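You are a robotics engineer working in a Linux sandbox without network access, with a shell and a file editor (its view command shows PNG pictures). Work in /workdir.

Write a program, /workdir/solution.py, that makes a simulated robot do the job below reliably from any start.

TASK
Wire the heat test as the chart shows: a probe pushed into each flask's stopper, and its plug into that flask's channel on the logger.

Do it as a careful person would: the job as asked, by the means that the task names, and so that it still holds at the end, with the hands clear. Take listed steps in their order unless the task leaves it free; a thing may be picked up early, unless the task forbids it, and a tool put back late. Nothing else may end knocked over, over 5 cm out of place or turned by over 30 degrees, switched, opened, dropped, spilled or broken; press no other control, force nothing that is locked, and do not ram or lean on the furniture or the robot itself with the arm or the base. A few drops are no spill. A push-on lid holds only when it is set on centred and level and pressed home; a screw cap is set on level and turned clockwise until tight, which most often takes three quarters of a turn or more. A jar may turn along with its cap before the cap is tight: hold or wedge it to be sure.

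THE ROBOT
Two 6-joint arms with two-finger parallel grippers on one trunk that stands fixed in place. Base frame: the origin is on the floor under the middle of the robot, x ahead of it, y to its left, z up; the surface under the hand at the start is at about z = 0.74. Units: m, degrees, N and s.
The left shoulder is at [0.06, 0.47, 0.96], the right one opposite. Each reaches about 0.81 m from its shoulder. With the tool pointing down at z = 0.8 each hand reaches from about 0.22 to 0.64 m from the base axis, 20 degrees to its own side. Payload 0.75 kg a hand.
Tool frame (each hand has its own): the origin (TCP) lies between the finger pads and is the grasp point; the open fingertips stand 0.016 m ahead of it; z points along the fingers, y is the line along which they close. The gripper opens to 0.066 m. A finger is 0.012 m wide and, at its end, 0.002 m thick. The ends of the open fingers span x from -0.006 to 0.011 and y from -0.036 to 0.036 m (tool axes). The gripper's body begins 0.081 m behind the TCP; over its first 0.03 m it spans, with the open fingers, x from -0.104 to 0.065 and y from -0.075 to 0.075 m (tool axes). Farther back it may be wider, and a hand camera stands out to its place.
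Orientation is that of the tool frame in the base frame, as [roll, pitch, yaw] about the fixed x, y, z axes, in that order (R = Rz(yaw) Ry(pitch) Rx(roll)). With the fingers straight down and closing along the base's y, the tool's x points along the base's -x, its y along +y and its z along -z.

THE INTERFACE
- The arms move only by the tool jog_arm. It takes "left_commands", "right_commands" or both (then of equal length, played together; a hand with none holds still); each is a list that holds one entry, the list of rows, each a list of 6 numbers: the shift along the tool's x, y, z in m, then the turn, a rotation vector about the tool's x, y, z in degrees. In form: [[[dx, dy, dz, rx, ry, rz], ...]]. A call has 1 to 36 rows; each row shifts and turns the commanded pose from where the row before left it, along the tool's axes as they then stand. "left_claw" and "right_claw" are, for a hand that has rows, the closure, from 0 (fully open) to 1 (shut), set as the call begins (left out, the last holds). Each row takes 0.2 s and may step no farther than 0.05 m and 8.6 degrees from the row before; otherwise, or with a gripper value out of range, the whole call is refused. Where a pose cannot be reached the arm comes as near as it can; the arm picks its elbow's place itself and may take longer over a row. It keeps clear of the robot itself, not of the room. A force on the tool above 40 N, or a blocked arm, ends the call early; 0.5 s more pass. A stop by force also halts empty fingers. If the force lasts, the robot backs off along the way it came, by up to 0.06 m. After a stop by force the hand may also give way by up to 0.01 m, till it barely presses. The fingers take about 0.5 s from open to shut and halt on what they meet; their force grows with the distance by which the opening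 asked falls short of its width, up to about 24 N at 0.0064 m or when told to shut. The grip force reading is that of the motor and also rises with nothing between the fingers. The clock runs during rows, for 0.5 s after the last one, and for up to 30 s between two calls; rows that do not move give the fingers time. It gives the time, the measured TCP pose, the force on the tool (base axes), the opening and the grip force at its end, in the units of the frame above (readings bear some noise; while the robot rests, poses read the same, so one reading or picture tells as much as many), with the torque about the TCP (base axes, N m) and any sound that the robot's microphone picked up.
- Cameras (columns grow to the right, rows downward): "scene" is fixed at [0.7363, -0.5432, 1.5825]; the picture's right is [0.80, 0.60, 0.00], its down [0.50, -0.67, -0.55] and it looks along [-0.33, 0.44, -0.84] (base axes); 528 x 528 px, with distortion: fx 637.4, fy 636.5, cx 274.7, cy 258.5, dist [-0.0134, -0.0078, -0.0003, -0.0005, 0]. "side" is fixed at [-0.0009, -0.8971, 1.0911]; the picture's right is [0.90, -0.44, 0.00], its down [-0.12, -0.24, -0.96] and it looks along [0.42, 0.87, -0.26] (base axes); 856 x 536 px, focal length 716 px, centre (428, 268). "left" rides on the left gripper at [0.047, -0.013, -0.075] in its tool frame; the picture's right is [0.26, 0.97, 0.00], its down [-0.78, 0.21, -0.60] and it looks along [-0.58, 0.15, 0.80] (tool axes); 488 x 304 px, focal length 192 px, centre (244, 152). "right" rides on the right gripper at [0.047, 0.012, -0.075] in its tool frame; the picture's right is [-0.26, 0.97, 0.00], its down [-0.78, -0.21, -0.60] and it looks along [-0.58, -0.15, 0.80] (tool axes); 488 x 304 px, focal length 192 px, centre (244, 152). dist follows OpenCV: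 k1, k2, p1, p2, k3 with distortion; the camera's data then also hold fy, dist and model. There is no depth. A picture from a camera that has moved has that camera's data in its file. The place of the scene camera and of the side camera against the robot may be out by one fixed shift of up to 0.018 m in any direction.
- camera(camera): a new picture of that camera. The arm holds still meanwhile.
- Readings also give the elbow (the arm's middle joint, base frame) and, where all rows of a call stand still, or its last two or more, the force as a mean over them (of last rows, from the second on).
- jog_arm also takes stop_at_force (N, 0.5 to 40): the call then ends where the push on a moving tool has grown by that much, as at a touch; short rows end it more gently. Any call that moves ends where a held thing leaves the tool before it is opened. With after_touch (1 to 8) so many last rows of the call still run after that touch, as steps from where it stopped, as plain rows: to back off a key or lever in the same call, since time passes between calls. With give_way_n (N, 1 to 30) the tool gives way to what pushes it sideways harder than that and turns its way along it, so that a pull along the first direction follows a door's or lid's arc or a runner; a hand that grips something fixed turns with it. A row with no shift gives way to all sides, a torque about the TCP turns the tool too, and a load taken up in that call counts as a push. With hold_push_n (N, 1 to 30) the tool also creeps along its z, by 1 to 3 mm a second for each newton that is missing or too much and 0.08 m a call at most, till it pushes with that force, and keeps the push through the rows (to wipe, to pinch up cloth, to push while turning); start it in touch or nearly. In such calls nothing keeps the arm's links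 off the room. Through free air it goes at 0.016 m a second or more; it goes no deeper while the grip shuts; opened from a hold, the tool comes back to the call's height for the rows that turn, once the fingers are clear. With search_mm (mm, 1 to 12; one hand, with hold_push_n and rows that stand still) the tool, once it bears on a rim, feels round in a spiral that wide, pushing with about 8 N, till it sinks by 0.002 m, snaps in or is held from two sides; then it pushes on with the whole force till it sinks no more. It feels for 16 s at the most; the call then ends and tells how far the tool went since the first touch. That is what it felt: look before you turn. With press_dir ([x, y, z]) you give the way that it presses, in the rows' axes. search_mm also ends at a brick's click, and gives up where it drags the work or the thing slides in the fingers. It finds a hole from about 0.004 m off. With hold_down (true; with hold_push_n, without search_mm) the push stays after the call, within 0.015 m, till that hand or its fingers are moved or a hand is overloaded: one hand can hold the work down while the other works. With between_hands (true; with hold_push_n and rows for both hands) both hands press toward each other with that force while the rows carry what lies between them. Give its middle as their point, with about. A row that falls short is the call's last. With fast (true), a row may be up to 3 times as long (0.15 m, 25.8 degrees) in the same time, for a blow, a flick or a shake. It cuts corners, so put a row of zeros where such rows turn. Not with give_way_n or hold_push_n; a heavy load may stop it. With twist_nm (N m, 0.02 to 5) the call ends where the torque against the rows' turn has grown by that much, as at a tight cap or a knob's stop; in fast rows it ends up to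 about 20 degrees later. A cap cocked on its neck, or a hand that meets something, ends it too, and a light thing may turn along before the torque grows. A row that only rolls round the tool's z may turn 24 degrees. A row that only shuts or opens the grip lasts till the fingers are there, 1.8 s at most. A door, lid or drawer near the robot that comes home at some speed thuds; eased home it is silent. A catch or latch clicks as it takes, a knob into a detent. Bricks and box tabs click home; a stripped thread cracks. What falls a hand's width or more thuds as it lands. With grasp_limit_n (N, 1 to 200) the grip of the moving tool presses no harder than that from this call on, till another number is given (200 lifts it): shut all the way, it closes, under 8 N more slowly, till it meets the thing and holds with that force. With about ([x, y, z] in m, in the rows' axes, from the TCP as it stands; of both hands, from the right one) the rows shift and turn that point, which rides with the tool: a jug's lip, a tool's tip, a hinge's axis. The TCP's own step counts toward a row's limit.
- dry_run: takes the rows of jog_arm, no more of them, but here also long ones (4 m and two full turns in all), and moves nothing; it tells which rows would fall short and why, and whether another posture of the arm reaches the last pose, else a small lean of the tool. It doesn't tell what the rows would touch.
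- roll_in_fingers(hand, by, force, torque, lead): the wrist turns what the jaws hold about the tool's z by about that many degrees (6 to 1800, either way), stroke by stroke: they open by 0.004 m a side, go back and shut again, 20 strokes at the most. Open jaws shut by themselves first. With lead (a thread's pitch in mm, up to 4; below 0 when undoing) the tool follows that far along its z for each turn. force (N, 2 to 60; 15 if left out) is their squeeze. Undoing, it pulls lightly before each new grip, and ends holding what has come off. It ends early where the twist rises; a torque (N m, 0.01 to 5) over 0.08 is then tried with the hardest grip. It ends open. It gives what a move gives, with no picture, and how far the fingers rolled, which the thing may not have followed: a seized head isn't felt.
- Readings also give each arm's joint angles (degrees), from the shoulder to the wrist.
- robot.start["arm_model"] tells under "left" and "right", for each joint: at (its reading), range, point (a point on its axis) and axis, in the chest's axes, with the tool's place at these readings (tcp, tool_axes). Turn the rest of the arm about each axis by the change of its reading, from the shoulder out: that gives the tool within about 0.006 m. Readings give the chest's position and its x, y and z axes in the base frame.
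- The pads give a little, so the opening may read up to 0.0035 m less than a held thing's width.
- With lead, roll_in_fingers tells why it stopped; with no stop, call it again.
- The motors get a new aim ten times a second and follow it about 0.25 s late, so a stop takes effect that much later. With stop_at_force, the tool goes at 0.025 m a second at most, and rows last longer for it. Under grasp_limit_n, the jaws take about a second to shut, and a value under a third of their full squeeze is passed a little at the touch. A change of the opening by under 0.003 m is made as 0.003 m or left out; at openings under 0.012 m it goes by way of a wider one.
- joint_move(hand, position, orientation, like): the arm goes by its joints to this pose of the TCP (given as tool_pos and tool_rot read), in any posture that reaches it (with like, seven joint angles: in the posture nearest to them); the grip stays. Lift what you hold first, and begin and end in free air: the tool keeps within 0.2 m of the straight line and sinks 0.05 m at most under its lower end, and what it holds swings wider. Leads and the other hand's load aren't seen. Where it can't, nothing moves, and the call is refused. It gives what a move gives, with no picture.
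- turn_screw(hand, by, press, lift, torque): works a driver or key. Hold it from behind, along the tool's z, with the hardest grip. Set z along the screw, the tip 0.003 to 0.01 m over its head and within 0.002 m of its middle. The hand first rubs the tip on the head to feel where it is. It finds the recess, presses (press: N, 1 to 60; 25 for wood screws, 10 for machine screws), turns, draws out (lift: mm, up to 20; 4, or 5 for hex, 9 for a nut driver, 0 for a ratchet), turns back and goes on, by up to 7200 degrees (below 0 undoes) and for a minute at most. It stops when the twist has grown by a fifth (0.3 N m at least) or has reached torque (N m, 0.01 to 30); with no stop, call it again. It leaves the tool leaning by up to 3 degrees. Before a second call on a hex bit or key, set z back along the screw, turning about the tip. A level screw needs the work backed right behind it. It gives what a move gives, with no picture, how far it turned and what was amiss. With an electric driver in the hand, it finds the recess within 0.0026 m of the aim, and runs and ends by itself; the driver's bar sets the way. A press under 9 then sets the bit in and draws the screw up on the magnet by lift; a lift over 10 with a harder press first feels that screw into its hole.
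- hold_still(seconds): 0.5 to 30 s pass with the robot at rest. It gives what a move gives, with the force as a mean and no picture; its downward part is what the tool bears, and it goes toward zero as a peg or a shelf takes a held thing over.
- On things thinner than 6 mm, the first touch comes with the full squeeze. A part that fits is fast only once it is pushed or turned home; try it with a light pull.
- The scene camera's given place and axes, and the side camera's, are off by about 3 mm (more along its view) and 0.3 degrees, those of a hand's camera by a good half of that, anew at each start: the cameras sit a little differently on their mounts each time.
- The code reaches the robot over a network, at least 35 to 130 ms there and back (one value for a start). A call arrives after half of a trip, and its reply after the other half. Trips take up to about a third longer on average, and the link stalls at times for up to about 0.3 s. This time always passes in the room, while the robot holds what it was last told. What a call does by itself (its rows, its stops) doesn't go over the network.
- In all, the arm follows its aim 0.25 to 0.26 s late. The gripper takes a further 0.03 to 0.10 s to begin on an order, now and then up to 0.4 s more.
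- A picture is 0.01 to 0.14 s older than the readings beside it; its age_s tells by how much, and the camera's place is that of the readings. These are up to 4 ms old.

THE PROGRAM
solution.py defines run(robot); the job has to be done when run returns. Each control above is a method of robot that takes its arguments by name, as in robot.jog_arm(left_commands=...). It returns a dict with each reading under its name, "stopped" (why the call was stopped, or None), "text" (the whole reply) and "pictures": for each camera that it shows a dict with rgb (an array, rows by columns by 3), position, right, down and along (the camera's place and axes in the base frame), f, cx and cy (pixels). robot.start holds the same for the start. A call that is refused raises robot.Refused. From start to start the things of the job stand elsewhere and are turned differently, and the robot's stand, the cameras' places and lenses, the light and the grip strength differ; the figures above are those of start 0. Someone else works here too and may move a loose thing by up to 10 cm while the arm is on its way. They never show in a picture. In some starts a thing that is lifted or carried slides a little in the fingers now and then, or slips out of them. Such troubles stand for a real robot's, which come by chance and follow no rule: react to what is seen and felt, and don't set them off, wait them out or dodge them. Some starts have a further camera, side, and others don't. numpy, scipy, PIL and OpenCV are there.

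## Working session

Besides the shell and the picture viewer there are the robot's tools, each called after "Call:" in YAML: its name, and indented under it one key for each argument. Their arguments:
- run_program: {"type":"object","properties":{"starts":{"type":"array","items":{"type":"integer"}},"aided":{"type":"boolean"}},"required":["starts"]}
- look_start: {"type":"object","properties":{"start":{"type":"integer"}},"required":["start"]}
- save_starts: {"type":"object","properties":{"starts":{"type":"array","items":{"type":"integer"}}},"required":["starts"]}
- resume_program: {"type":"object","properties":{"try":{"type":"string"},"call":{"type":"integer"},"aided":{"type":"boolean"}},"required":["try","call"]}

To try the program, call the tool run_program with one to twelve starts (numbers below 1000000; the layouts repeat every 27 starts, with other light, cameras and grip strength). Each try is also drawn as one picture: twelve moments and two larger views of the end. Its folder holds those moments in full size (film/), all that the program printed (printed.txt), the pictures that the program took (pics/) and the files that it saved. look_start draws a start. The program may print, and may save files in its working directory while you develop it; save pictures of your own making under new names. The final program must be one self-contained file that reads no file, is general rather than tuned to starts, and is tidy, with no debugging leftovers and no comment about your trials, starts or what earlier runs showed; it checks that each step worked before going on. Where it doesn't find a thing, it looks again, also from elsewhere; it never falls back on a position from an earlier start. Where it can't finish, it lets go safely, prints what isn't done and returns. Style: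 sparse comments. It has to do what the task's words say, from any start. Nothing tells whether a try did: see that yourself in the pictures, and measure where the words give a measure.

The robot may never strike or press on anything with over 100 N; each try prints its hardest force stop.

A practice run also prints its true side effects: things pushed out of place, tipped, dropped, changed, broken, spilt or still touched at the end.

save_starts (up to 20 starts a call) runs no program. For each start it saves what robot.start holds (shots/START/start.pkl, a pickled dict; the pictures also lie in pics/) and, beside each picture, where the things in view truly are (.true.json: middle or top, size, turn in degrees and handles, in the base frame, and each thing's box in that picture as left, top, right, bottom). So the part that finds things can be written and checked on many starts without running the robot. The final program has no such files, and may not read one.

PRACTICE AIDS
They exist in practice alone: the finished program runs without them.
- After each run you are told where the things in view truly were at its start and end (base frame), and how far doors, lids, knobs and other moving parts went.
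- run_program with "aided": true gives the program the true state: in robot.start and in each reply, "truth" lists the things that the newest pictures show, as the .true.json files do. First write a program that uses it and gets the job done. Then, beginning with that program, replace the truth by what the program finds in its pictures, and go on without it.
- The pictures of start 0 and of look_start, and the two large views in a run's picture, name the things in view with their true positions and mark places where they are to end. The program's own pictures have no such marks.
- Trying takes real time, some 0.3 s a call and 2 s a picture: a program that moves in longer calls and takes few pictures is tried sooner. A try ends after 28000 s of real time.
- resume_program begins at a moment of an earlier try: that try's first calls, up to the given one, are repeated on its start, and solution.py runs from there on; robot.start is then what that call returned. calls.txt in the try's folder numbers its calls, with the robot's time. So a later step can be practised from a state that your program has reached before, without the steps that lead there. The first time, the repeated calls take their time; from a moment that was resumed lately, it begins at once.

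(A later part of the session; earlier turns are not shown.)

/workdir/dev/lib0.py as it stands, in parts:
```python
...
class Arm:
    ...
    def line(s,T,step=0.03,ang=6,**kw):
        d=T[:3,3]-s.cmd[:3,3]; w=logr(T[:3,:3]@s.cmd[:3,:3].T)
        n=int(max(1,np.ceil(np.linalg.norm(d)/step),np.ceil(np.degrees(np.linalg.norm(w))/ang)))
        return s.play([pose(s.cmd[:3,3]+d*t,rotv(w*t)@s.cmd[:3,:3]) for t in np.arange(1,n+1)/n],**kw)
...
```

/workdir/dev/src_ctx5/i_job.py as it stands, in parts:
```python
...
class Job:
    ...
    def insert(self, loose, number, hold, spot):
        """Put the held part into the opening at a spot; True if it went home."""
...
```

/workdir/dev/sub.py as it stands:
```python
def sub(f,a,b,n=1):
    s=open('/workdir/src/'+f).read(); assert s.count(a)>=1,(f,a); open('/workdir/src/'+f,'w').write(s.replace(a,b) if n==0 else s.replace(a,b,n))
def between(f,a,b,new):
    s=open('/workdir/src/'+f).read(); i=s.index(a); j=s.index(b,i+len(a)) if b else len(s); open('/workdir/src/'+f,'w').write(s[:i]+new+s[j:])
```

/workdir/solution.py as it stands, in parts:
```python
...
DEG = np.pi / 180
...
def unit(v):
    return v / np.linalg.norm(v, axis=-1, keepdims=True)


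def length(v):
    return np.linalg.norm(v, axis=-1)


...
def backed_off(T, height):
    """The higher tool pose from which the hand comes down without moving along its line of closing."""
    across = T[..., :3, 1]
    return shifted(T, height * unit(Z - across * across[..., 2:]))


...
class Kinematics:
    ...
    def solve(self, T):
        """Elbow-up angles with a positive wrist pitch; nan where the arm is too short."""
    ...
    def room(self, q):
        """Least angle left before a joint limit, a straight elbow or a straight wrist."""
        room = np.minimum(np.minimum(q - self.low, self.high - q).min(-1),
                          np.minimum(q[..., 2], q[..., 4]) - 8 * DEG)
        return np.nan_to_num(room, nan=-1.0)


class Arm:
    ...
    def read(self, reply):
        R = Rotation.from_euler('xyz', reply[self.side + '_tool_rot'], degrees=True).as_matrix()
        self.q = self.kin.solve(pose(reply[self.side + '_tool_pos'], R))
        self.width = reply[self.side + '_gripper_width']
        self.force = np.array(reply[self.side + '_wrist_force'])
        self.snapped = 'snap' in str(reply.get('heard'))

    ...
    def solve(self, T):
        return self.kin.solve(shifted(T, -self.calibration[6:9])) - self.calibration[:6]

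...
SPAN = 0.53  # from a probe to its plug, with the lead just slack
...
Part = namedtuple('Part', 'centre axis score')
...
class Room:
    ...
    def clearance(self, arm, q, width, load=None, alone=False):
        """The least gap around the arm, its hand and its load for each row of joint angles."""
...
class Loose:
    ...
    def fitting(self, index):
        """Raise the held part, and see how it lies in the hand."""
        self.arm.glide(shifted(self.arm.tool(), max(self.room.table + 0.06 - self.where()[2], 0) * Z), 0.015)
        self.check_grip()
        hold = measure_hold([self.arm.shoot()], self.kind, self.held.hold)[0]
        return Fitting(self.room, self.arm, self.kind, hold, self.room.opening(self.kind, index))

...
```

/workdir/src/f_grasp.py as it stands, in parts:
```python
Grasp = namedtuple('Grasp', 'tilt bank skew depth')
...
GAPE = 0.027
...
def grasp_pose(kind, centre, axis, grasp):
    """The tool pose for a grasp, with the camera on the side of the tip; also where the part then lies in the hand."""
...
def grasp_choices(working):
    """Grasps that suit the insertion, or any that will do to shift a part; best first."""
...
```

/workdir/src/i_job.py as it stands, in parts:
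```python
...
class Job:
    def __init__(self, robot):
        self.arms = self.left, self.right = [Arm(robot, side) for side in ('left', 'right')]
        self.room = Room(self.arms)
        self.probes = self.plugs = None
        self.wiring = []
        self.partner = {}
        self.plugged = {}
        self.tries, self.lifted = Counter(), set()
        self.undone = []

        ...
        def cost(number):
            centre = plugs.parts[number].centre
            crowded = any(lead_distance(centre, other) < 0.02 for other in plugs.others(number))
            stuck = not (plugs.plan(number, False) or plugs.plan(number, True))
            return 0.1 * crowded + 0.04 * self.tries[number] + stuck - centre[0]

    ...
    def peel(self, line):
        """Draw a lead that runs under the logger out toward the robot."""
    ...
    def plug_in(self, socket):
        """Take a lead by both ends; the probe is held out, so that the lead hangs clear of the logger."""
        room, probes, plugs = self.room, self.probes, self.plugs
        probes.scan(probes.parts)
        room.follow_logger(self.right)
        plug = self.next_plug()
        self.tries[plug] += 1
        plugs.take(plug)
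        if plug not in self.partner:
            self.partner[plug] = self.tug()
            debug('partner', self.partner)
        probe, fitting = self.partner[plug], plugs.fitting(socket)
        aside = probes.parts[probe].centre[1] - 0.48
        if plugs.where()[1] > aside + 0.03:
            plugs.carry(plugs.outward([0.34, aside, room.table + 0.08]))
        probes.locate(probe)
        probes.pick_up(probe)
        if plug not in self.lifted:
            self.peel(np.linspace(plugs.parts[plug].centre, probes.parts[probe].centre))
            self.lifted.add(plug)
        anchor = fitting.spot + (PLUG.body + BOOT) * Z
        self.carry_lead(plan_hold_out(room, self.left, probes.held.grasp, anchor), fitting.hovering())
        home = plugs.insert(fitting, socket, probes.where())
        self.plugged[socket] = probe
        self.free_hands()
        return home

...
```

```bash
cd /workdir && cat src/f_grasp.py; cat dev/head.py; cat build.py; cat dev/e8.py; cat dev/lg.sh
```

```text
Grasp = namedtuple('Grasp', 'tilt bank skew depth')
Hold = namedtuple('Hold', 'front axis')
Held = namedtuple('Held', 'number grasp hold')
WORK_TILT = 41 * DEG
GAPE = 0.027
SETBACK = 0.0145
MM = 4  # samples in a millimetre of a strip


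def grasp_pose(kind, centre, axis, grasp):
    """The tool pose for a grasp, with the camera on the side of the tip; also where the part then lies in the hand."""
    tilt, bank, skew, depth = (np.asarray(v, float) for v in grasp)
    R = aimed(np.arctan2(axis[..., 1], axis[..., 0]) + np.pi + skew, -tilt, bank)
    along = np.stack([np.cos(tilt), 0 * tilt, np.sin(tilt)], -1)
    share = ramp(tilt, 0, 25 * DEG)[..., None]
    pinch = 0.016 * Z + (0.002 - 0.006 * share) * X - depth[..., None] * np.cross(along, Y)
    setback = kind.body / 2 + share * (SETBACK - kind.body / 2)
    T = pose(centre + axis * (kind.body / 2 - setback) - (R @ pinch[..., None])[..., 0], R)
    return T, Hold(pinch + setback * along, along)


def peering(arm, T, height):
    """A pose above a grasp from which the camera sees the part between the fingers."""
    return backed_off(T, height) @ pose(-0.1 * arm.sign * height * Y)


def part_points(kind, front, axis):
    return front + np.linspace(-kind.body - BOOT, kind.pin, 9)[:, None] * axis


def grasp_choices(working):
    """Grasps that suit the insertion, or any that will do to shift a part; best first."""
    tilts, banks, skews = ((41, 45, 38), (0, 8, 15, 21), (0, 6)) if working else (
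        (-20, 0, 20, 35), (0, 10, 20, 28, 35), (0, 12, 24))
    rows = np.array([(t, b * i, s * j) for t in tilts for b in banks for s in skews
                     for i in (1, -1)[:1 + (b > 0)] for j in (1, -1)[:1 + (s > 0)]], float)
    cost = abs(rows - [tilts[0] if working else 15, 0, 0]) @ [1.5 if working else 0.3, 1.2, 1]
    tilt, bank, skew = np.radians(rows[np.argsort(cost)]).T
    depth = np.minimum((RADIUS - 0.011 * np.sin(abs(bank))) / np.cos(bank), 0.0055)
    return Grasp(tilt, bank, skew, depth), np.sort(cost)


def plan_grasp(room, arm, kind, part, others, working, failed):
    """The cheapest grasp that is in reach and free of collision, with its cost; None if there is none."""
    grasps, cost = grasp_choices(working)
    for grasp in failed:
        cost = cost + 20 * np.exp(-(length(np.transpose(grasps[:3]) - grasp[:3]) / (12 * DEG)) ** 2)
    T, _ = grasp_pose(kind, part.centre, part.axis, grasps)
    q, above = arm.solve(T), arm.solve(peering(arm, T, 0.05))
    slack = np.minimum(arm.kin.room(q), arm.kin.room(above))
    ok = np.flatnonzero(slack > 4 * DEG)
    if not len(ok):
        return None
    gap = np.minimum(*(room.clearance(arm, joints[ok], GAPE, alone=True) for joints in (q, above)))
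    cost = cost[ok] + 2000 * np.maximum(0.012 - gap, 0) + np.maximum(12 - slack[ok] / DEG, 0)
    hand = apply(T[ok], np.vstack([finger_points(GAPE), BODY]))
    for other in others:
        near = rod_distance(hand, other.centre - 0.018 * other.axis, other.centre + 0.018 * other.axis, RADIUS).min(1)
        cost += 4000 * np.maximum(0.002 - near, 0)
    cost[gap < 0.0045] = np.inf
    best = cost.argmin()
    return (Grasp(*(v[ok[best]] for v in grasps)), cost[best]) if np.isfinite(cost[best]) else None


def lead_distance(points, part):
    """From points to the first stretch of a part's lead."""
    return rod_distance(points, part.centre - 0.03 * part.axis, part.centre - 0.2 * part.axis, 0)


def plan_place(room, arm, kind, part, others, grasp, tether):
    """Where to lay a held part, near its old place, so that it is easy to take and leaves little slack to a tether."""
    x, y, angle = (v.ravel() for v in np.meshgrid(
        np.arange(0.24, 0.5, 0.02), np.arange(0.08, 0.51, 0.02), np.radians(np.arange(15, 121, 15))))
    centre, axis = np.c_[x, arm.sign * y, np.full(len(x), room.table + RADIUS)], heading(arm.sign * angle)
    spine = centre[:, None] + np.linspace(-0.04, kind.body / 2 + kind.pin, 6)[:, None] * axis[:, None]
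    cost = length(centre - part.centre) + 0.06 * length(axis - part.axis) + 10 * np.maximum(0.02 - room.distance(spine).min(1), 0)
    things = np.vstack([room.clutter] + [part_points(kind, p.centre + p.axis * kind.body / 2, p.axis) for p in others])
    if len(things):
        cost += 10 * np.maximum(0.035 - KDTree(things).query(spine)[0].min(1), 0)
    for other in others:
        cost += 5 * np.maximum(0.025 - lead_distance(centre, other), 0)
    if tether is not None:
        slack = SPAN - length(centre - tether)
        cost += 20 * np.maximum(-slack, 0) + 1.3 * np.maximum(slack - 0.03, 0)
    for way in (grasp, Grasp(*(v[0] for v in grasp_choices(True)[0]))):
        T = grasp_pose(kind, centre, axis, way)[0]
        slack = np.minimum(*(arm.kin.room(arm.solve(backed_off(T, up))) for up in (0, 0.05)))
        ok = slack > 4 * DEG
        cost[ok] += np.maximum(12 * DEG - slack[ok], 0) + 40 * np.maximum(
            0.014 - room.clearance(arm, arm.solve(T[ok]), GAPE, alone=True), 0) * (way is not grasp)
        cost[~ok] = np.inf
    return Part(centre[cost.argmin()], axis[cost.argmin()], part.score) if np.isfinite(cost.min()) else part


def plan_hold_out(room, arm, grasp, anchor):
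    """A hand pose that holds a probe up with its lead drawn out from an anchor."""
    away, up, swing = (v.ravel() for v in np.radians(np.meshgrid(np.arange(95, 131, 5), np.arange(6, 31, 4), np.arange(-45, 46, 15))))
    centre = anchor + SPAN * (heading(away) * np.cos(up)[:, None] + np.sin(up)[:, None] * Z)
    T, hold = grasp_pose(PROBE, centre, heading(away + swing), grasp)
    cost = 2 * abs(away - 105 * DEG) + abs(up - 20 * DEG) + 0.3 * abs(swing)
    ok = np.flatnonzero(arm.kin.room(arm.solve(T)) > 8 * DEG)
    if len(ok):
        ok = ok[room.clearance(arm, arm.solve(T[ok]), arm.width, part_points(PROBE, *hold), alone=True) > 0.03]
    if not len(ok):
        raise Trouble('no free place to hold a probe')
    debug('hold out', centre[ok[cost[ok].argmin()]].round(2), round(cost[ok].min(), 2))
    return T[ok[cost[ok].argmin()]]


def window(profile, first, last):
    """Means over a window that runs from first to last samples ahead, along the first axis."""
    return np.roll(ndimage.uniform_filter1d(profile, last - first + 1, 0), -((first + last + 1) // 2), 0)


def part_strip(shots, kind, hold):
    """Points of the tool frame along and across a part, and how each picture shows them."""
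    strip = sheet(hold.front - (kind.body + 0.04) * hold.axis - 0.012 * Y, hold.axis, Y,
                  (kind.body + kind.pin + 0.07, 0.0241), 0.001 / MM)
    rgb = np.stack([shot.sample(apply(shot.tool, strip)) for shot in shots], 2)
    tone = ndimage.gaussian_filter(np.sqrt(rgb), (1, 1, 0, 0))
    return strip, rgb, tone, np.median(length(window(tone, 1, MM) - window(tone, -MM, -1)), -1)


def rear_rim(kind, rgb, tone, step):
    """Row and lane of a strip at which the black boot meets the body."""
    light = ndimage.uniform_filter1d(np.median(tone.max(-1), -1), 2 * MM, 1)
    cable = ndimage.maximum_filter1d(np.median(orange(rgb), -1), 3 * MM, 1)
    rim = np.minimum(window(light, MM, 5 * MM), window(light, 1, MM)) - np.maximum(
        window(light, -MM, -1), window(light, -9 * MM, -MM))
    rim = rim * (0.3 + window(cable, -17 * MM, -14 * MM))
    rim = ndimage.uniform_filter1d(rim, 5 * MM, 1)[22 * MM:58 * MM, 8 * MM:16 * MM]
    if rim.max() < 1:
        raise Trouble(f'the {kind.name} is not seen between the fingers')
    row, lane = np.add(np.unravel_index(rim.argmax(), rim.shape), (22 * MM, 8 * MM))
    return row - MM + step[row - MM:row + MM, lane - MM:lane + MM + 1].mean(1).argmax(), lane


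def rear_shift(shot, kind, hold):
    """How far a part's rear end lies behind where the hold puts it."""
    return 0.04 - rear_rim(kind, *part_strip([shot], kind, hold)[1:])[0] / MM / 1000


def along_pin(shots, kind, hold):
    """The hold, shifted and swung sideways to where the pictures show the pin."""
    strip, _, tone, _ = part_strip(shots, kind, hold)
    ridge = np.minimum(*(length(tone - np.roll(tone, k * 3 * MM, 1)) for k in (-1, 1)))
    ridge = ndimage.uniform_filter1d(np.minimum(ridge, 3).mean(-1), 2 * MM, 1)
    offset, slope, ahead = np.meshgrid(np.linspace(-2, 2, 17), np.linspace(-0.2, 0.2, 41), np.linspace(0.25, 0.85, 40) * kind.pin * 1000)
    lanes = 12 + offset + slope * (ahead + SETBACK * 1000)
    score = ndimage.map_coordinates(ridge, [(kind.body * 1000 + 40 + ahead) * MM, lanes * MM], order=1).mean(-1)
    best = (score - 0.1 * offset[..., 0] ** 2 - 10 * slope[..., 0] ** 2).argmax()
    offset, slope = offset[..., 0].flat[best] / 1000, slope[..., 0].flat[best]
    debug('pin', round(offset * 1e3, 1), round(slope / DEG, 1), round(score.flat[best], 2))
    return Hold(hold.front + (offset + slope * SETBACK) * Y, unit(hold.axis + slope * Y))


def landmarks(shots, kind, hold):
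    """Points of the tool frame in line with a held part's rear rim, front rim and tip; and whether the tip was plain."""
    strip, rgb, tone, step = part_strip(shots, kind, hold)
    row, lane = rear_rim(kind, rgb, tone, step)
    first = row + round((kind.body * 1000 - 2) * MM)
    shoulders = step[first:first + 9 * MM][:, lane + np.r_[-4 * MM:-3 * MM + 1, 3 * MM:4 * MM + 1]]
    front = first + shoulders.mean(1).argmax()
    shaft, ahead = window(tone, -4 * MM, -MM), window(tone, 2, 2 * MM)
    sides = [np.roll(shaft, k * 3 * MM, 1) for k in (-1, 1)]
    end = np.min([length(shaft - other) for other in sides + [ahead]], 0) + length(window(tone, -MM, -1) - window(tone, 1, MM))
    end = np.median(end - np.mean([length(side - ahead) for side in sides], 0), -1)
    end = ndimage.gaussian_filter(end, (0.5, 2)) * np.exp(-(np.linspace(-12, 12, end.shape[1]) / 3) ** 2)
    first = front + round(kind.pin * 600 * MM)
    end = end[first:first + round(kind.pin * 700 * MM)]
    tip = tuple(np.add(np.unravel_index(end.argmax(), end.shape), (first, 0)))
    debug('marks', np.round(np.array([(row, lane), (front, lane), tip]) / MM - [kind.body * 1000 + 40, 12], 2).tolist(), round(end.max(), 1))
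    return np.array([strip[row, lane], strip[front, lane], strip[tip]]), end.max() > 3.3


def measure_hold(shots, kind, hold):
    """Where the held part lies in the hand, starting from where it was thought to be; and whether its tip was seen."""
    eye, hold = shots[0].arm.eye()[:3, 3], along_pin(shots, kind, hold)
    marks, tip_seen = landmarks(shots, kind, hold)
    ways = np.array([hold.axis, Y, np.cross(Y, hold.axis)])

    def moved(x):
        axis = rotation(x[3] * Y) @ unit(hold.axis + x[4] * Y)
        return Hold(hold.front + x[:3] @ ways + SETBACK * (axis - hold.axis), axis)

    def misses(x, doubt):
        front, axis = moved(x)
        up = np.cross(Y, axis)
        points = np.array([front - (kind.body + 0.0003) * axis + 0.0072 * up, front + 0.0061 * up,
                           front + (kind.pin - 0.0003) * axis])
        off = np.cross(unit(points - eye), unit(marks - eye)) / [[0.02, 0.003, 0.02], [0.02, 0.005, 0.02], [doubt] * 3]
        return np.r_[off.ravel(), x / [0.004, 0.001, 0.0012, 4 * DEG, 2 * DEG]]

    with_tip, without = (least_squares(misses, np.zeros(5), x_scale=[0.001] * 3 + [0.02] * 2, args=[doubt])
                         for doubt in (0.002, 1))
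    tip_seen = tip_seen and with_tip.cost < without.cost + 6
    debug('hold', (with_tip.x[:3] * 1e3).round(1), (with_tip.x[3:] / DEG).round(1), round(with_tip.cost, 1), round(without.cost, 1), tip_seen)
    return moved((with_tip if tip_seen else without).x), tip_seen


def stands_proud(shot, kind, spot):
    """How much higher than home a part stands in the opening at a spot."""
    into_hand = inverse(shot.tool)
    return rear_shift(shot, kind, Hold(apply(into_hand, spot), into_hand[:3, :3] @ -Z))


import sys, pickle, time, traceback
np.set_printoptions(precision=4, suppress=True, linewidth=200)
class Rec:
    def __init__(s, robot):
        s.r = robot; s.start = robot.start; s.Refused = robot.Refused; s.log = []; s.npic = 0; s.old = []
        if RESUME:
            s.start, log = pickle.load(open('/workdir/runs/%s/rec.pkl' % RESUME[0], 'rb')); s.old = log[:int(RESUME[1])]
    def __getattr__(s, name):
        def call(**kw):
            assert len(s.log) < globals().get('CAP', 1500), 'cap'
            if len(s.log) < len(s.old):
                entry = s.old[len(s.log)]; assert entry[0] == name, ('replay', len(s.log), entry[0], name); s.log.append(entry)
                if isinstance(entry[2], str): raise s.Refused(entry[2])
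                for k, v in kw.items():
                    if k.endswith('commands') and (np.shape(v) != np.shape(entry[1][k]) or abs(np.array(v) - entry[1][k]).max() > 2e-3): print('REPLAY DIFFERS')
                r = dict(entry[2]); r['pictures'] = {k: {**p, 'rgb': cv2.imdecode(p['rgb'], 1)} for k, p in r['pictures'].items()}
                s.npic += bool(r['pictures']); s.last = r
                return r
            try: r = getattr(s.r, name)(**kw)
            except s.Refused as e:
                s.log.append((name, kw, str(e))); raise
            c = dict(r); c['pictures'] = {k: {**p, 'rgb': cv2.imencode('.png', np.asarray(p['rgb']))[1]} for k, p in (r.get('pictures') or {}).items()}
            s.npic += bool(c['pictures']); s.log.append((name, kw, c)); s.last = r
            return r
        return call
_run = run
def run(robot):
    rec = Rec(robot); old = sys.stdout
    class Out:
        def __init__(s): s.f = open('out.txt', 'w', buffering=1); s.nl = True
        def write(s, t):
            if s.nl and t: s.f.write('[c%d p%d] ' % (len(rec.log), rec.npic))
            s.f.write(t); s.nl = t.endswith('\n') if t else s.nl
        def flush(s): pass
    sys.stdout = Out()
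    try: _run(rec)
    except Exception: print(traceback.format_exc())
    finally:
        sys.stdout = old
        pickle.dump((rec.start, rec.log), open('rec.pkl', 'wb'))
        print('\n'.join(l[:130] for l in open('out.txt').read().split('\n') if re.search('] (Trying|Looking|Going|Not done|All leads|Traceback|Nothing)', l))[:700])
import re
def lead_on(self, shots):
    points = level_sheet(self.spot + 0.002 * Z, 0.016, 0.001).reshape(-1, 3)
    rgb = [shot.sample(points) for shot in shots]
    lead = np.min([np.where(shot.sees(points), orange(c) * ramp(c[:, 0] - c[:, 2], 30, 70), 1) for shot, c in zip(shots, rgb)], 0)
    lead = (points - self.spot)[(lead > 0.5) & np.any([shot.sees(points) for shot in shots], 0)] * [1, 1, 0]
    return int((length(lead) < RADIUS).sum()), len(lead)
import sys,glob
src=''.join(open(f).read() for f in sorted(glob.glob('/workdir/src/*.py')))
if __name__=='__main__':
    if sys.argv[1]=='final':
        import re
        src=re.sub(r'^ *debug\(.*\n','',src,flags=re.M)
    else:
        src+='\ndebug=print\n'+(open(sys.argv[2]).read() if len(sys.argv)>2 and sys.argv[2]!='-' else '')+open('/workdir/dev/head.py').read()+'\nRESUME=%r\n'%(sys.argv[3:] or None)
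    open('/workdir/solution.py','w').write(src)
Job.probe_in=lambda s,a,b: True
#!/bin/bash
# lg.sh RUN:START from to [grep -v pattern]
d=$(printf "runs/%03d_start%s" ${1%%:*} ${1##*:})
grep -v -E "${4:-push|marks|refind| down \[|width|hold |yaw|spots|tap }" /workdir/$d/out.txt | sed 's/  */ /g; s/\.0\b//g; s/-0\b\([],]\)/0\1/g' | awk -F'[c ]' -v a=$2 -v b=$3 '$2>=a&&$2<=b' | cut -c1-${W:-150}
```

```bash
cd /workdir && cp -r src dev/src_ctx7 && cat dev/sub.py && cat > dev/ed9.py <<'EOF'
import sys; sys.path.insert(0,'/workdir/dev')
from sub import *
between('src/i_job.py', "    def peel(self, line):", "    def plug_in(self, socket):", "")
EOF
sed -n 1,40p dev/ed8.py | head -30
```

```text
def sub(f,a,b,n=1):
    s=open('/workdir/src/'+f).read(); assert s.count(a)>=1,(f,a); open('/workdir/src/'+f,'w').write(s.replace(a,b) if n==0 else s.replace(a,b,n))
def between(f,a,b,new):
    s=open('/workdir/src/'+f).read(); i=s.index(a); j=s.index(b,i+len(a)) if b else len(s); open('/workdir/src/'+f,'w').write(s[:i]+new+s[j:])
exec(open('/workdir/dev/sub.py').read())
sub('h_loose.py','def way(self, T):','def way(self, T, tether):')
sub('h_loose.py','*self.held.hold), alone=True)','*self.held.hold), tether, alone=True)')
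sub('i_job.py','self.probes.way(probe_pose), self.plugs.way(plug_pose)','self.probes.way(probe_pose, plug_pose[:3, 3]), self.plugs.way(plug_pose, self.probes.where())')
s=open('/workdir/dev/head.py').read()
s=s.replace("        def call(**kw):\n","        def call(**kw):\n            assert len(s.log) < globals().get('CAP', 1500), 'cap'\n")
open('/workdir/dev/head.py','w').write(s)
```

```bash
cd /workdir && cat src/d_find.py
```

```text
def ramp(value, low, high):
    return np.clip((value - low) / (high - low), 0, 1)


def orange(rgb):
    r, g, b = np.moveaxis(rgb + 4, -1, 0)
    return np.minimum(ramp((r - g) / (r + g), 0.0, 0.16), ramp((g - b) / (g + b), 0.04, 0.16))


def green(rgb):
    r, g, b = np.moveaxis(rgb + 4, -1, 0)
    return (g > 1.2 * r) & (g > 1.08 * b)


def redness(rgb):
    return np.log((rgb[..., 0] + 15) / (rgb[..., 1] + 15))


def paleness(rgb):
    return np.log(np.maximum(rgb.min(-1), 40) + 15)


# An opening is a dark spot of the first radius, with plain ground at the second.
SOCKET, HOLE = (0.007, 0.0115), (0.002, 0.008)
Kind = namedtuple('Kind', 'name body pin play tone opening beside')
PROBE = Kind('probe', 0.036, 0.050, 0.007, redness, HOLE, -0.0085)
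PLUG = Kind('plug', 0.030, 0.014, 0.002, paleness, SOCKET, 0.0052)
RADIUS, BOOT = 0.0075, 0.012
SPAN = 0.53  # from a probe to its plug, with the lead just slack
FLASK_HEIGHT, FLASK_RADIUS, STOPPER_RADIUS = 0.192, 0.029, 0.017
LOGGER_HEIGHT, SOCKET_PITCH, SOCKETS = 0.050, 0.038, 6
LOGGER_MIDDLE, LOGGER_HALF = np.array([0.035, 0, 0]), np.array([0.061, 0.126, LOGGER_HEIGHT])

Part = namedtuple('Part', 'centre axis score')


def peaks(score, least, apart):
    """Indices of the local maxima, best first."""
    top = (score == ndimage.maximum_filter(score, apart)) & (score > least)
    return np.argwhere(top)[np.argsort(-score[top])]


def find_parts(shot, kind, centre, half):
    """Probes or plugs that lie at the height of centre, within half of it."""
    step = 0.002
    points = level_sheet(centre, np.asarray(half) + 0.03, step)
    steep = (shot.origin[2] - centre[2]) / length(points - shot.origin) > 0.6
    tone = kind.tone(shot.sample(points))
    cable = ndimage.maximum_filter(orange(shot.sample(points)), 29) > 0.2
    offsets = np.dstack(np.mgrid[-16:17, -16:17]) * step
    angles = np.radians(np.arange(0, 180, 10))
    scores = []
    for angle in angles:
        along, across = offsets @ heading(angle)[:2], offsets @ heading(angle + np.pi / 2)[:2]
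        end = abs(along) - kind.body / 2
        ends, flanks = (abs(end - 0.008) < 0.0035) & (abs(across) < 0.008), (end < 0) & (abs(abs(across) - 0.0125) < 0.002)
        body, *around = (cv2.filter2D(tone, -1, (zone / zone.sum()).astype(np.float32)) for zone in (
            (end < -0.001) & (abs(across) < 0.0065), ends & (along > 0), ends & (along < 0),
            flanks & (across > 0), flanks & (across < 0)))
        scores.append(body - np.sort(around, 0)[2:].mean(0))
    parts = []
    for i, j in peaks(np.max(scores, 0) * steep * cable * shot.sees(points), 0.12, 9)[:20]:
        part = fit_part(shot, kind, points[i, j], angles[np.argmax([score[i, j] for score in scores])])
        if part and (abs(part.centre - centre)[:2] < half).all():
            parts.append(part)
    return distinct(parts)


def silhouettes(shot, points, centre, axis, rods):
    """How much of each point of a level plane is hidden by each rod (middle, half length, radius) on an axis."""
    frame = np.array([axis, np.cross(Z, axis)])
    along, across = frame @ (points - centre).T
    sight = shot.origin - points
    lean, roll = frame @ (sight / sight[:, 2:]).T
    narrow = 1 / np.hypot(1, roll)
    blur = 0.0003 + 0.4 * length(shot.origin - centre) / shot.f
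    covers = []
    for middle, half, radius in rods:
        cap = abs(lean) * narrow * np.sqrt(np.maximum(radius ** 2 - (across * narrow) ** 2, 0))
        beyond = abs(along - lean * roll * across * narrow ** 2 - middle) - half - cap
        covers.append(expit(-beyond / blur) * expit((radius - abs(across) * narrow) / blur))
    return covers


def end_signs(shot, end, way, body, stub):
    """How plainly one end of a body shows a cable, a black boot and a long steel pin."""
    side = np.cross(Z, way)
    rgb = shot.sample(sheet(end + (BOOT + 0.002) * way - 0.006 * side, way, side, (0.0325, 0.0125), 0.001))
    cable = orange(rgb) * ramp((rgb[..., 0] - rgb[..., 2]) / max(body.max(), 150), 0.1, 0.25)
    pale = paleness(rgb)
    steel = ramp(pale - pale[:, [2, 10]].max(1, keepdims=True), 0.05, 0.3) * ramp(rgb[..., 2] / (rgb[..., 0] + 1), 0.55, 0.75)
    return ((cable[:9] * ramp(abs(np.arange(-6, 7)), 8, 3)).max(1).mean(), ramp(stub.max() / body.max(), 0.5, 0.3),
            steel[:, 5:8].max(1).mean())


def fit_part(shot, kind, centre, angle):
    """Fit a part's outline to a candidate; None if it has not the shape, the colour and the cable."""
    half = kind.body / 2
    rods = (0, half, RADIUS), (-half - 0.006, 0.006, 0.003), (half + 0.006, 0.006, 0.003)

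    def shapes(x):
        body, *stubs = silhouettes(shot, points[seen], centre + [x[0], x[1], 0], heading(angle + x[2]), rods)
        stubs = [stub * (1 - body) for stub in stubs]
        return np.column_stack([body, *stubs, 1 - body - sum(stubs)])

    def misses(x):
        cover = shapes(x)
        return tone - cover @ np.linalg.solve(cover.T @ cover + 1e-6 * np.eye(4), cover.T @ tone)

    for _ in range(2):
        axis, side = heading(angle), heading(angle + np.pi / 2)
        points = sheet(centre - (half + 0.012) * axis - 0.013 * side, axis, side, (2 * half + 0.0245, 0.0265), 0.001)
        seen = shot.sees(points)
        if seen.sum() < 600:
            return None
        rgb = shot.sample(points)
        tone = kind.tone(rgb)
        if kind is PROBE:  # leads have its colour, but are thinner
            tone = ndimage.grey_opening(tone, 9, mode='constant', cval=-9)
        rgb, tone = rgb[seen], tone[seen]
        x = least_squares(misses, np.zeros(3), x_scale=[0.001, 0.001, 0.05], method='lm', max_nfev=30).x
        fit, (body, *stubs, ground) = 1 - misses(x).var() / tone.var(), np.linalg.lstsq(shapes(x), rgb, None)[0].clip(1)
        if fit < 0.45 or length(x[:2]) > 0.01:
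            return None
        centre, angle = centre + [x[0], x[1], 0], angle + x[2]
    axis, side = heading(angle), heading(angle + np.pi / 2)
    if not shot.sees(centre + np.outer([-1, 0, 1], axis) * (half + 0.003)).all():
        return None
    cable, boot, pin = np.transpose([end_signs(shot, centre + half * way, way, body, stub) for way, stub in zip((-axis, axis), stubs)])
    rear = cable * (1 - pin) * (0.3 + 0.7 * boot)
    marked = np.maximum(boot, pin[::-1])[rear.argmax()]
    core = kind.tone(shot.sample(sheet(centre - 0.012 * axis - 0.005 * side, axis, side, (0.0245, 0.0105), 0.001)))
    weakest, usual = np.percentile(core, [8, 70]) - kind.tone(ground)
    coloured = orange(body) > 0.7 if kind is PROBE else body.min() > 0.72 * body.max()
    if coloured and usual > 0.2 and weakest / usual > 0.85 - 0.3 * marked and fit > 0.55 and rear.max() > 0.15:
        score = fit ** 2 * min(np.ptp(rear), 0.4) * (0.6 + 0.4 * marked) / length(centre - shot.origin)
        return Part(centre, axis * (1 - 2 * rear.argmax()), score)


def distinct(parts):
    """Each part once, from its best view."""
    kept = []
    for part in sorted(parts, key=lambda part: -part.score):
        if all(rod_distance(part.centre, p.centre - 0.02 * p.axis, p.centre + 0.02 * p.axis, 0.011) > 0 for p in kept):
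            kept.append(part)
    return kept


def find_clutter(shots, table):
    """Points of the table top that are covered by something wider than a lead."""
    points = level_sheet(np.array([0.38, 0, table]), (0.2, 0.62), 0.005)
    covered = ~green(np.nan_to_num(mosaic(shots, points)))
    return points[ndimage.binary_opening(covered, np.ones((6, 6)))]


def spot_score(rgb, step, inner, outer, spare=0):
    """How much darker a disc is than the darkest part of a ring around it, some spare twelfths aside."""
    grey = ndimage.gaussian_filter(np.nan_to_num(rgb.mean(-1)), 0.4 * inner / step)
    ring = np.sort([np.roll(grey, np.round(heading(a)[:2] * outer / step).astype(int), (0, 1))
                    for a in np.arange(12) * np.pi / 6], 0)[spare]
    return (ring - grey) / (ring + 30)


def find_spot(shot, near, size, reach, spare=0):
    """The middle of a socket or stopper hole close to a point and at its height; None if unseen."""
    step = size[1] / 20
    points = level_sheet(near, reach + 1.5 * size[1], step)
    seen = shot.sees(points)
    rgb = np.where(seen[..., None], shot.sample(points), 255 if spare else 0)
    score = spot_score(rgb, step, *size, spare) * (length(points - near) < reach) * seen
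    if score.max() < 0.12:
        return None
    spot = points.reshape(-1, 3)[score.argmax()]
    grey = rgb.mean(-1)
    for _ in range(3):
        away = length(points - spot)
        ring, disc = seen & (abs(away - size[1]) < step), away < size[0]
        if not ring.any() or seen[disc].mean() < 0.9:
            return None
        bright, dark = np.median(grey[ring]), np.percentile(grey[disc], 30)
        if bright < dark + 5:
            return None
        weight = ramp(grey, 0.75 * bright + 0.25 * dark, 0.4 * bright + 0.6 * dark) * (away < size[0] + 0.002)
        if size is SOCKET:
            weight[away < 0.6 * size[0]] = 1
        spot = np.tensordot(weight, points, 2) / weight.sum()
    return spot


def looks_down_on(shot, points):
    return (length(points - shot.origin) < 0.45) & (unit(shot.origin - points)[..., 2] > 0.45) & shot.sees(points)


def triangulate(shots, near, size, reach):
    """A spot's place from all pictures that show it."""
    for radius in (reach, reach / 2):
        seen = [(shot.origin, find_spot(shot, near, size, radius)) for shot in shots if looks_down_on(shot, near)]
        seen = np.array([pair for pair in seen if pair[1] is not None])
        if len(seen) < 2:
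            return near
        origins, rays = seen[:, 0], unit(seen[:, 1] - seen[:, 0])
        across = np.eye(3) - rays[:, :, None] * rays[:, None]
        sharp = weight = (0.2 / length(near - origins)) ** 2
        for _ in range(8):
            A = across * weight[:, None, None]
            point = np.linalg.solve(A.sum(0) + 1e-3 * np.eye(3), (A @ origins[..., None]).sum(0)[:, 0] + 1e-3 * near)
            weight = sharp / (1 + (length((across @ (point - origins)[..., None])[..., 0]) / 0.001) ** 2)
        near = point
    return near


def find_sockets(shots, centre, half):
    """The logger's row of sockets, from left to right; None if it is not there."""
    step = 0.002
    points = level_sheet(centre, half, step)
    score = spot_score(mosaic(shots, points), step, *SOCKET)
    score = ndimage.maximum_filter(np.clip(score, 0, 1), 2).astype(np.float32)
    along = (np.arange(SOCKETS) - (SOCKETS - 1) / 2) * SOCKET_PITCH
    best, sockets = 0.25, None
    for angle in np.radians(np.arange(-135, -45, 1.5)):
        row = np.outer(along, heading(angle))
        each = np.array([np.roll(score, -np.round(p[:2] / step).astype(int), (0, 1)) for p in row])
        total = (each.mean(0) + each.min(0)) / 2
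        if total.max() > best:
            best, sockets = total.max(), points.reshape(-1, 3)[total.argmax()] + row
    debug('socket row', best)
    return None if sockets is None else np.array([triangulate(shots, p, SOCKET, 0.014) for p in sockets])


def top_marks(shots, frame, half):
    """Print and edges on the plane of the logger's top, and where that plane is seen."""
    points = apply(frame, level_sheet(LOGGER_MIDDLE, half, 0.002).reshape(-1, 3)).reshape(-1, round(half / 0.001), 3)
    grey = np.log(mosaic(shots, points, 3).max(-1) + 40)
    seen = np.isfinite(grey) & (np.min([length(points - shot.origin) for shot in shots], 0) < 0.45)
    fine, coarse = (ndimage.gaussian_filter(np.where(seen, grey, 0), s) / (ndimage.gaussian_filter(1.0 * seen, s) + 1e-6) for s in (0.8, 3))
    return (np.tanh((fine - coarse) / 0.1) * seen).astype(np.float32), seen.astype(np.float32)


def match_logger(shots, frame, marks):
    """The motion that takes the logger from a frame to where these pictures show its marks; None if they do not."""
    image, seen = top_marks(shots, frame, 0.26)
    offsets = level_sheet(np.zeros(3), len(marks) * 0.001, 0.002)
    best, motion = 0.0, None
    for angle in np.radians(np.arange(-40, 41, 2)):
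        back = offsets @ turn(Z, angle)
        mask = (abs(back) < LOGGER_HALF + 0.004).all(-1).astype(np.float32)
        turned = mask * ndimage.map_coordinates(marks, np.moveaxis(back - offsets[0, 0], -1, 0)[:2] / 0.002, order=1)
        both, own, other = (cv2.matchTemplate(a, b, cv2.TM_CCORR) for a, b in ((image, turned), (seen, turned ** 2), (image ** 2, mask)))
        floor = 0.1 * (turned ** 2).sum()
        score = both / np.sqrt((own + floor) * (other + floor))
        if score.max() > best:
            shift = np.r_[np.unravel_index(score.argmax(), score.shape) - np.array(score.shape) // 2, 0] * 0.002
            best, motion = score.max(), pose(LOGGER_MIDDLE + shift, turn(Z, angle)) @ pose(-LOGGER_MIDDLE)
    debug('logger', round(best, 2), motion is None or ((apply(motion, LOGGER_MIDDLE) - LOGGER_MIDDLE)[:2] * 1e3).round(), motion is None or round(rotation_vector(motion[:3, :3])[2] / DEG))
    if best > 0.4 or (best > 0.2 and length(motion[:3, 3]) < 0.015):
        return frame @ motion @ inverse(frame)


def find_flasks(shots, centre, half):
    """The holes in the plain grey stoppers, as several pictures agree on them."""
    step = 0.001
    points = level_sheet(centre, half, step)
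    away = length(np.dstack(np.mgrid[-13:14, -13:14]))
    top = ((away > 5) & (away < 13)).astype(np.float32)
    total, views = 0, 0.5
    for shot in shots:
        weight = looks_down_on(shot, points) * np.minimum(0.25 / length(points - shot.origin), 1) ** 2
        if weight.any():
            rgb = shot.sample(points)
            grey = rgb.mean(-1)
            mean, square, colour = (cv2.filter2D(v, -1, top / top.sum()) for v in (grey, grey ** 2, np.ptp(rgb, axis=-1)))
            rough = np.sqrt(np.maximum(square - mean ** 2, 0)) / (mean + 1)
            score = np.clip(spot_score(rgb, step, *HOLE) - 1.5 * rough, 0, 0.2) * (colour < 0.25 * mean)
            total, views = total + weight * ndimage.maximum_filter(score, 5), views + weight
    score = ndimage.gaussian_filter(total / views + np.zeros(points.shape[:2]), 1.5)
    debug('holes', [float(score[i, j].round(3)) for i, j in peaks(score, 0.01, 81)[:8]])
    return [triangulate(shots, points[i, j], HOLE, 0.008) for i, j in peaks(score, 0.1, 81)[:8]]
```

```bash
cd /workdir && cat > dev/ed9.py <<'EOF'
exec(open('/workdir/dev/sub.py').read())
between('i_job.py', "    def peel(self, line):", "    def plug_in(self, socket):", "")
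between('i_job.py', "        if plug not in self.lifted:", "        anchor = fitting.spot", "")
sub('i_job.py', "self.tries, self.lifted = Counter(), set()", "self.tries = Counter()")
between('f_grasp.py', "    if tether is not None:\n        slack = SPAN", "    return Part(centre[cost.argmin()]", '''    straight = arm.sign * Y + 0 * axis
    if tether is not None:
        slack = SPAN - length(centre - tether)
        cost += 20 * np.maximum(-slack, 0) + 1.3 * np.maximum(slack - 0.03, 0)
        straight = unit((centre - tether) * [1, 1, 0])
    # The springy lead may swing the part back into line.
    working = Grasp(*(v[0] for v in grasp_choices(True)[0]))
    for way, lying, refusal in ((grasp, axis, np.inf), (working, axis, np.inf), (working, straight, 0.2)):
        T = grasp_pose(kind, centre, lying, way)[0]
        slack = np.minimum(*(arm.kin.room(arm.solve(backed_off(T, up))) for up in (0, 0.05)))
        ok = slack > 4 * DEG
        cost[ok] += np.minimum(refusal, np.maximum(12 * DEG - slack[ok], 0) + 40 * np.maximum(
            0.014 - room.clearance(arm, arm.solve(T[ok]), GAPE, alone=True), 0) * (way is working))
        cost[~ok] += refusal
''')
EOF
python3 dev/ed9.py && python3 build.py dev && python3 -c "import ast;ast.parse(open('solution.py').read())" && grep -n "def plan_place" -A32 src/f_grasp.py | tail -22
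```

```text
83-        cost += 5 * np.maximum(0.025 - lead_distance(centre, other), 0)
84-    straight = arm.sign * Y + 0 * axis
85-    if tether is not None:
86-        slack = SPAN - length(centre - tether)
87-        cost += 20 * np.maximum(-slack, 0) + 1.3 * np.maximum(slack - 0.03, 0)
88-        straight = unit((centre - tether) * [1, 1, 0])
89-    # The springy lead may swing the part back into line.
90-    working = Grasp(*(v[0] for v in grasp_choices(True)[0]))
91-    for way, lying, refusal in ((grasp, axis, np.inf), (working, axis, np.inf), (working, straight, 0.2)):
92-        T = grasp_pose(kind, centre, lying, way)[0]
93-        slack = np.minimum(*(arm.kin.room(arm.solve(backed_off(T, up))) for up in (0, 0.05)))
94-        ok = slack > 4 * DEG
95-        cost[ok] += np.minimum(refusal, np.maximum(12 * DEG - slack[ok], 0) + 40 * np.maximum(
96-            0.014 - room.clearance(arm, arm.solve(T[ok]), GAPE, alone=True), 0) * (way is working))
97-        cost[~ok] += refusal
98-    return Part(centre[cost.argmin()], axis[cost.argmin()], part.score) if np.isfinite(cost.min()) else part
99-
100-
101-def plan_hold_out(room, arm, grasp, anchor):
102-    """A hand pose that holds a probe up with its lead drawn out from an anchor."""
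103-    away, up, swing = (v.ravel() for v in np.radians(np.meshgrid(np.arange(95, 131, 5), np.arange(6, 31, 4), np.arange(-45, 46, 15))))
104-    centre = anchor + SPAN * (heading(away) * np.cos(up)[:, None] + np.sin(up)[:, None] * Z)
```

Call:
run_program:
  starts: [39,40,41,43]
  aided: true

```text
start 39: the program ran to its end; ended at 1590 s after 1124 calls; force stops 0; side effects: none; picture: runs/031_start39/film.png
truly, at the start (base frame, m): probe lead middle [0.219, 0.068, 0.743]; temperature probe middle [0.212, 0.412, 0.747], turned 1.0 degrees; logger plug middle [0.221, -0.255, 0.747], turned -179.0 degrees; probe lead middle [0.266, 0.032, 0.743]; temperature probe middle [0.26, 0.364, 0.747], turned 1.0 degrees; logger plug middle [0.268, -0.279, 0.747], turned -179.0 degrees; probe lead middle [0.313, 0.107, 0.743]; temperature probe middle [0.311, 0.451, 0.747], turned 0.0 degrees; logger plug middle [0.312, -0.216, 0.747], turned -180.0 degrees; probe lead middle [0.358, -0.004, 0.743]; temperature probe middle [0.347, 0.328, 0.747], turned 1.0 degrees; logger plug middle [0.363, -0.315, 0.747], turned -179.0 degrees; probe lead middle [0.424, 0.037, 0.742]; temperature probe middle [0.434, 0.381, 0.747], turned -2.0 degrees; logger plug middle [0.408, -0.285, 0.747], turned 178.0 degrees; test flask middle [0.495, 0.202, 0.839], turned -90.0 degrees
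truly, at the end (base frame, m): probe lead middle [0.466, 0.08, 0.859]; logger plug middle [0.476, -0.086, 0.804], turned 168.0 degrees; probe lead middle [0.474, 0.189, 0.885]; temperature probe middle [0.495, 0.4, 0.931], turned 90.0 degrees; logger plug middle [0.474, -0.048, 0.804], turned 169.0 degrees; probe lead middle [0.476, 0.165, 0.86]; temperature probe middle [0.496, 0.202, 0.934], turned 65.0 degrees; logger plug middle [0.472, -0.01, 0.804], turned 169.0 degrees; probe lead middle [0.48, 0.221, 0.849]; temperature probe middle [0.495, 0.334, 0.931], turned 54.0 degrees; logger plug middle [0.471, 0.028, 0.804], turned -137.0 degrees; probe lead middle [0.38, -0.001, 0.743]; temperature probe middle [0.382, 0.342, 0.748], turned 179.0 degrees; logger plug middle [0.395, -0.312, 0.748], turned -28.0 degrees; test flask middle [0.495, 0.4, 0.839], turned -90.0 degrees; test flask middle [0.495, 0.334, 0.839], turned -90.0 degrees
[c108 p39] Trying again with the plug for socket 1: the logger has moved.
[c244 p61] Trying again with the plug for socket 2: a plug lies where it cannot be gripped.
[c267 p67] Trying again with the plug for socket 2: a plug lies where it cannot be gripped.
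[c382 p88] Trying again with the plug for socket 3: a plug lies where it cannot be gripped.
[c494 p109] Trying again with the plug for socket 4: a plug lies where it cannot be gripped.
[c505 p114] Trying again with the plug for socket 4: a plug is not where it was.
[c529 p120] Trying again with the plug for socket 4: a plug lies where it cannot be gripped.
[c659 p143] Trying again with the plug for socket 6: a plug lies where it cannot be

start 40: the program ran to its end; ended at 1180 s after 993 calls; force stops 0; side effects: none; picture: runs/031_start40/film.png
truly, at the start (base frame, m): probe lead middle [0.266, 0.046, 0.743]; temperature probe middle [0.253, 0.39, 0.747], turned 2.0 degrees; logger plug middle [0.273, -0.277, 0.747], turned -178.0 degrees; probe lead middle [0.309, 0.042, 0.743]; temperature probe middle [0.306, 0.374, 0.747], turned 0.0 degrees; logger plug middle [0.309, -0.269, 0.747], turned -180.0 degrees; probe lead middle [0.356, -0.013, 0.743]; temperature probe middle [0.348, 0.33, 0.747], turned 1.0 degrees; logger plug middle [0.361, -0.336, 0.747], turned -179.0 degrees; probe lead middle [0.39, 0.055, 0.743]; temperature probe middle [0.391, 0.387, 0.747], turned -1.0 degrees; logger plug middle [0.385, -0.256, 0.747], turned 179.0 degrees; probe lead middle [0.474, -0.003, 0.743]; temperature probe middle [0.462, 0.34, 0.747], turned 1.0 degrees; logger plug middle [0.478, -0.326, 0.747], turned -179.0 degrees; temperature logger middle [0.558, -0.126, 0.765], turned -91.0 degrees
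truly, at the end (base frame, m): probe lead middle [0.515, 0.02, 0.864]; temperature probe middle [0.545, 0.218, 0.931], turned 94.0 degrees; logger plug middle [0.523, -0.22, 0.804], turned 154.0 degrees; probe lead middle [0.512, 0.009, 0.847]; temperature probe middle [0.545, 0.086, 0.931], turned 67.0 degrees; logger plug middle [0.524, -0.144, 0.804], turned 164.0 degrees; probe lead middle [0.522, 0.138, 0.869]; temperature probe middle [0.545, 0.35, 0.931], turned 35.0 degrees; logger plug middle [0.525, -0.106, 0.804], turned 166.0 degrees; probe lead middle [0.522, 0.089, 0.849]; temperature probe middle [0.545, 0.152, 0.931], turned 20.0 degrees; logger plug middle [0.525, -0.068, 0.804], turned 166.0 degrees; probe lead middle [0.529, 0.162, 0.837]; temperature probe middle [0.546, 0.284, 0.931], turned 24.0 degrees; logger plug middle [0.526, -0.03, 0.804], turned 175.0 degrees; test flask middle [0.545, 0.35, 0.839], turned -90.0 degrees
[c917 p162] Trying again with the probe for socket 3: a probe did not find its opening.
[c993 p171] All leads are wired as the chart shows.

start 41: the program ran to its end; ended at 1252 s after 1004 calls; force stops 0; side effects: none; picture: runs/031_start41/film.png
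truly, at the start (base frame, m): probe lead middle [0.227, 0.03, 0.743]; temperature probe middle [0.222, 0.374, 0.747], turned 0.0 degrees; logger plug middle [0.227, -0.293, 0.747], turned -180.0 degrees; probe lead middle [0.264, -0.116, 0.743]; temperature probe middle [0.28, 0.216, 0.747], turned -3.0 degrees; logger plug middle [0.247, -0.426, 0.747], turned 177.0 degrees; probe lead middle [0.294, -0.004, 0.743]; temperature probe middle [0.284, 0.34, 0.747], turned 1.0 degrees; logger plug middle [0.301, -0.327, 0.747], turned -179.0 degrees; probe lead middle [0.406, -0.019, 0.743]; temperature probe middle [0.339, 0.306, 0.747], turned 11.0 degrees; logger plug middle [0.464, -0.325, 0.747], turned -169.0 degrees; probe lead middle [0.417, 0.039, 0.743]; temperature probe middle [0.425, 0.382, 0.747], turned -2.0 degrees; logger plug middle [0.401, -0.284, 0.747], turned 178.0 degrees; test flask middle [0.495, 0.102, 0.839], turned -90.0 degrees
truly, at the end (base frame, m): probe lead middle [0.469, -0.01, 0.866]; temperature probe middle [0.495, 0.168, 0.931], turned 157.0 degrees; logger plug middle [0.489, -0.248, 0.804], turned 155.0 degrees; probe lead middle [0.464, -0.026, 0.846]; temperature probe middle [0.495, 0.036, 0.931], turned 25.0 degrees; logger plug middle [0.488, -0.172, 0.804], turned 165.0 degrees; probe lead middle [0.472, 0.1, 0.88]; temperature probe middle [0.495, 0.3, 0.931], turned 73.0 degrees; logger plug middle [0.488, -0.134, 0.804], turned 164.0 degrees; probe lead middle [0.48, 0.122, 0.847]; temperature probe middle [0.495, 0.234, 0.931], turned 34.0 degrees; logger plug middle [0.488, -0.058, 0.804], turned 165.0 degrees; probe lead middle [0.462, 0.054, 0.841]; temperature probe middle [0.495, 0.102, 0.931], turned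 20.0 degrees; logger plug middle [0.488, -0.096, 0.804], turned -168.0 degrees; flask cup middle [0.34, 0.535, 0.76], turned -90.0 degrees
[c598 p112] Going on although no free way for the left hand.
[c794 p152] Trying again with the probe for socket 6: a probe did not find its opening.
[c1004 p183] All leads are wired as the chart shows.

start 43: the program ran to its end; ended at 1555 s after 1139 calls; force stops 0; side effects: none; picture: runs/031_start43/film.png
truly, at the start (base frame, m): probe lead middle [0.261, 0.021, 0.743]; temperature probe middle [0.262, 0.365, 0.747], turned -1.0 degrees; logger plug middle [0.255, -0.302, 0.747], turned 179.0 degrees; probe lead middle [0.315, 0.069, 0.743]; temperature probe middle [0.309, 0.401, 0.747], turned 1.0 degrees; logger plug middle [0.318, -0.242, 0.747], turned -179.0 degrees; probe lead middle [0.358, 0.092, 0.743]; temperature probe middle [0.357, 0.436, 0.747], turned 0.0 degrees; logger plug middle [0.357, -0.231, 0.747], turned 180.0 degrees; probe lead middle [0.401, 0.075, 0.743]; temperature probe middle [0.395, 0.407, 0.747], turned 1.0 degrees; logger plug middle [0.402, -0.236, 0.747], turned -179.0 degrees; probe lead middle [0.46, -0.015, 0.743]; temperature probe middle [0.467, 0.329, 0.747], turned -2.0 degrees; logger plug middle [0.446, -0.338, 0.747], turned 178.0 degrees; test flask middle [0.545, 0.202, 0.839], turned -90.0 degrees
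truly, at the end (base frame, m): probe lead middle [0.51, 0.075, 0.87]; temperature probe middle [0.545, 0.268, 0.931], turned 69.0 degrees; logger plug middle [0.514, -0.155, 0.804], turned 152.0 degrees; probe lead middle [0.506, 0.087, 0.855]; temperature probe middle [0.545, 0.136, 0.931], turned 79.0 degrees; logger plug middle [0.507, -0.079, 0.804], turned 165.0 degrees; probe lead middle [0.52, 0.181, 0.832]; temperature probe middle [0.525, 0.406, 0.939], turned 53.0 degrees; logger plug middle [0.503, -0.041, 0.804], turned 172.0 degrees; probe lead middle [0.531, 0.156, 0.852]; temperature probe middle [0.545, 0.202, 0.931], turned 60.0 degrees; logger plug middle [0.499, -0.003, 0.804], turned 173.0 degrees; probe lead middle [0.519, 0.216, 0.838]; temperature probe middle [0.545, 0.334, 0.931], turned 35.0 degrees; logger plug middle [0.495, 0.034, 0.804], turned 177.0 degrees; test flask middle [0.544, 0.4, 0.839], turned -88.0 degrees
[c1029 p155] Trying again with the probe for socket 3: the probe is not seen between the fingers.
[c1029 p155] Going on although a probe has slipped out.
[c1063 p170] Trying again with the probe for socket 3: a probe lies where it cannot be gripped.
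[c1075 p174] Trying again with the probe for socket 3: a probe is not where it was.
[c1122 p194] Trying again with the probe for socket 3: a probe lies where it cannot be gripped.
[c1132 p199] Trying again with the probe for socket 3: a probe lies where it cannot be gripped.
[c1134 p200] Trying again with the probe for socket 3: a probe lies where it cannot be gripped.
[c1136 p201] Trying again with the probe for socket 3: a probe lies where it c
```

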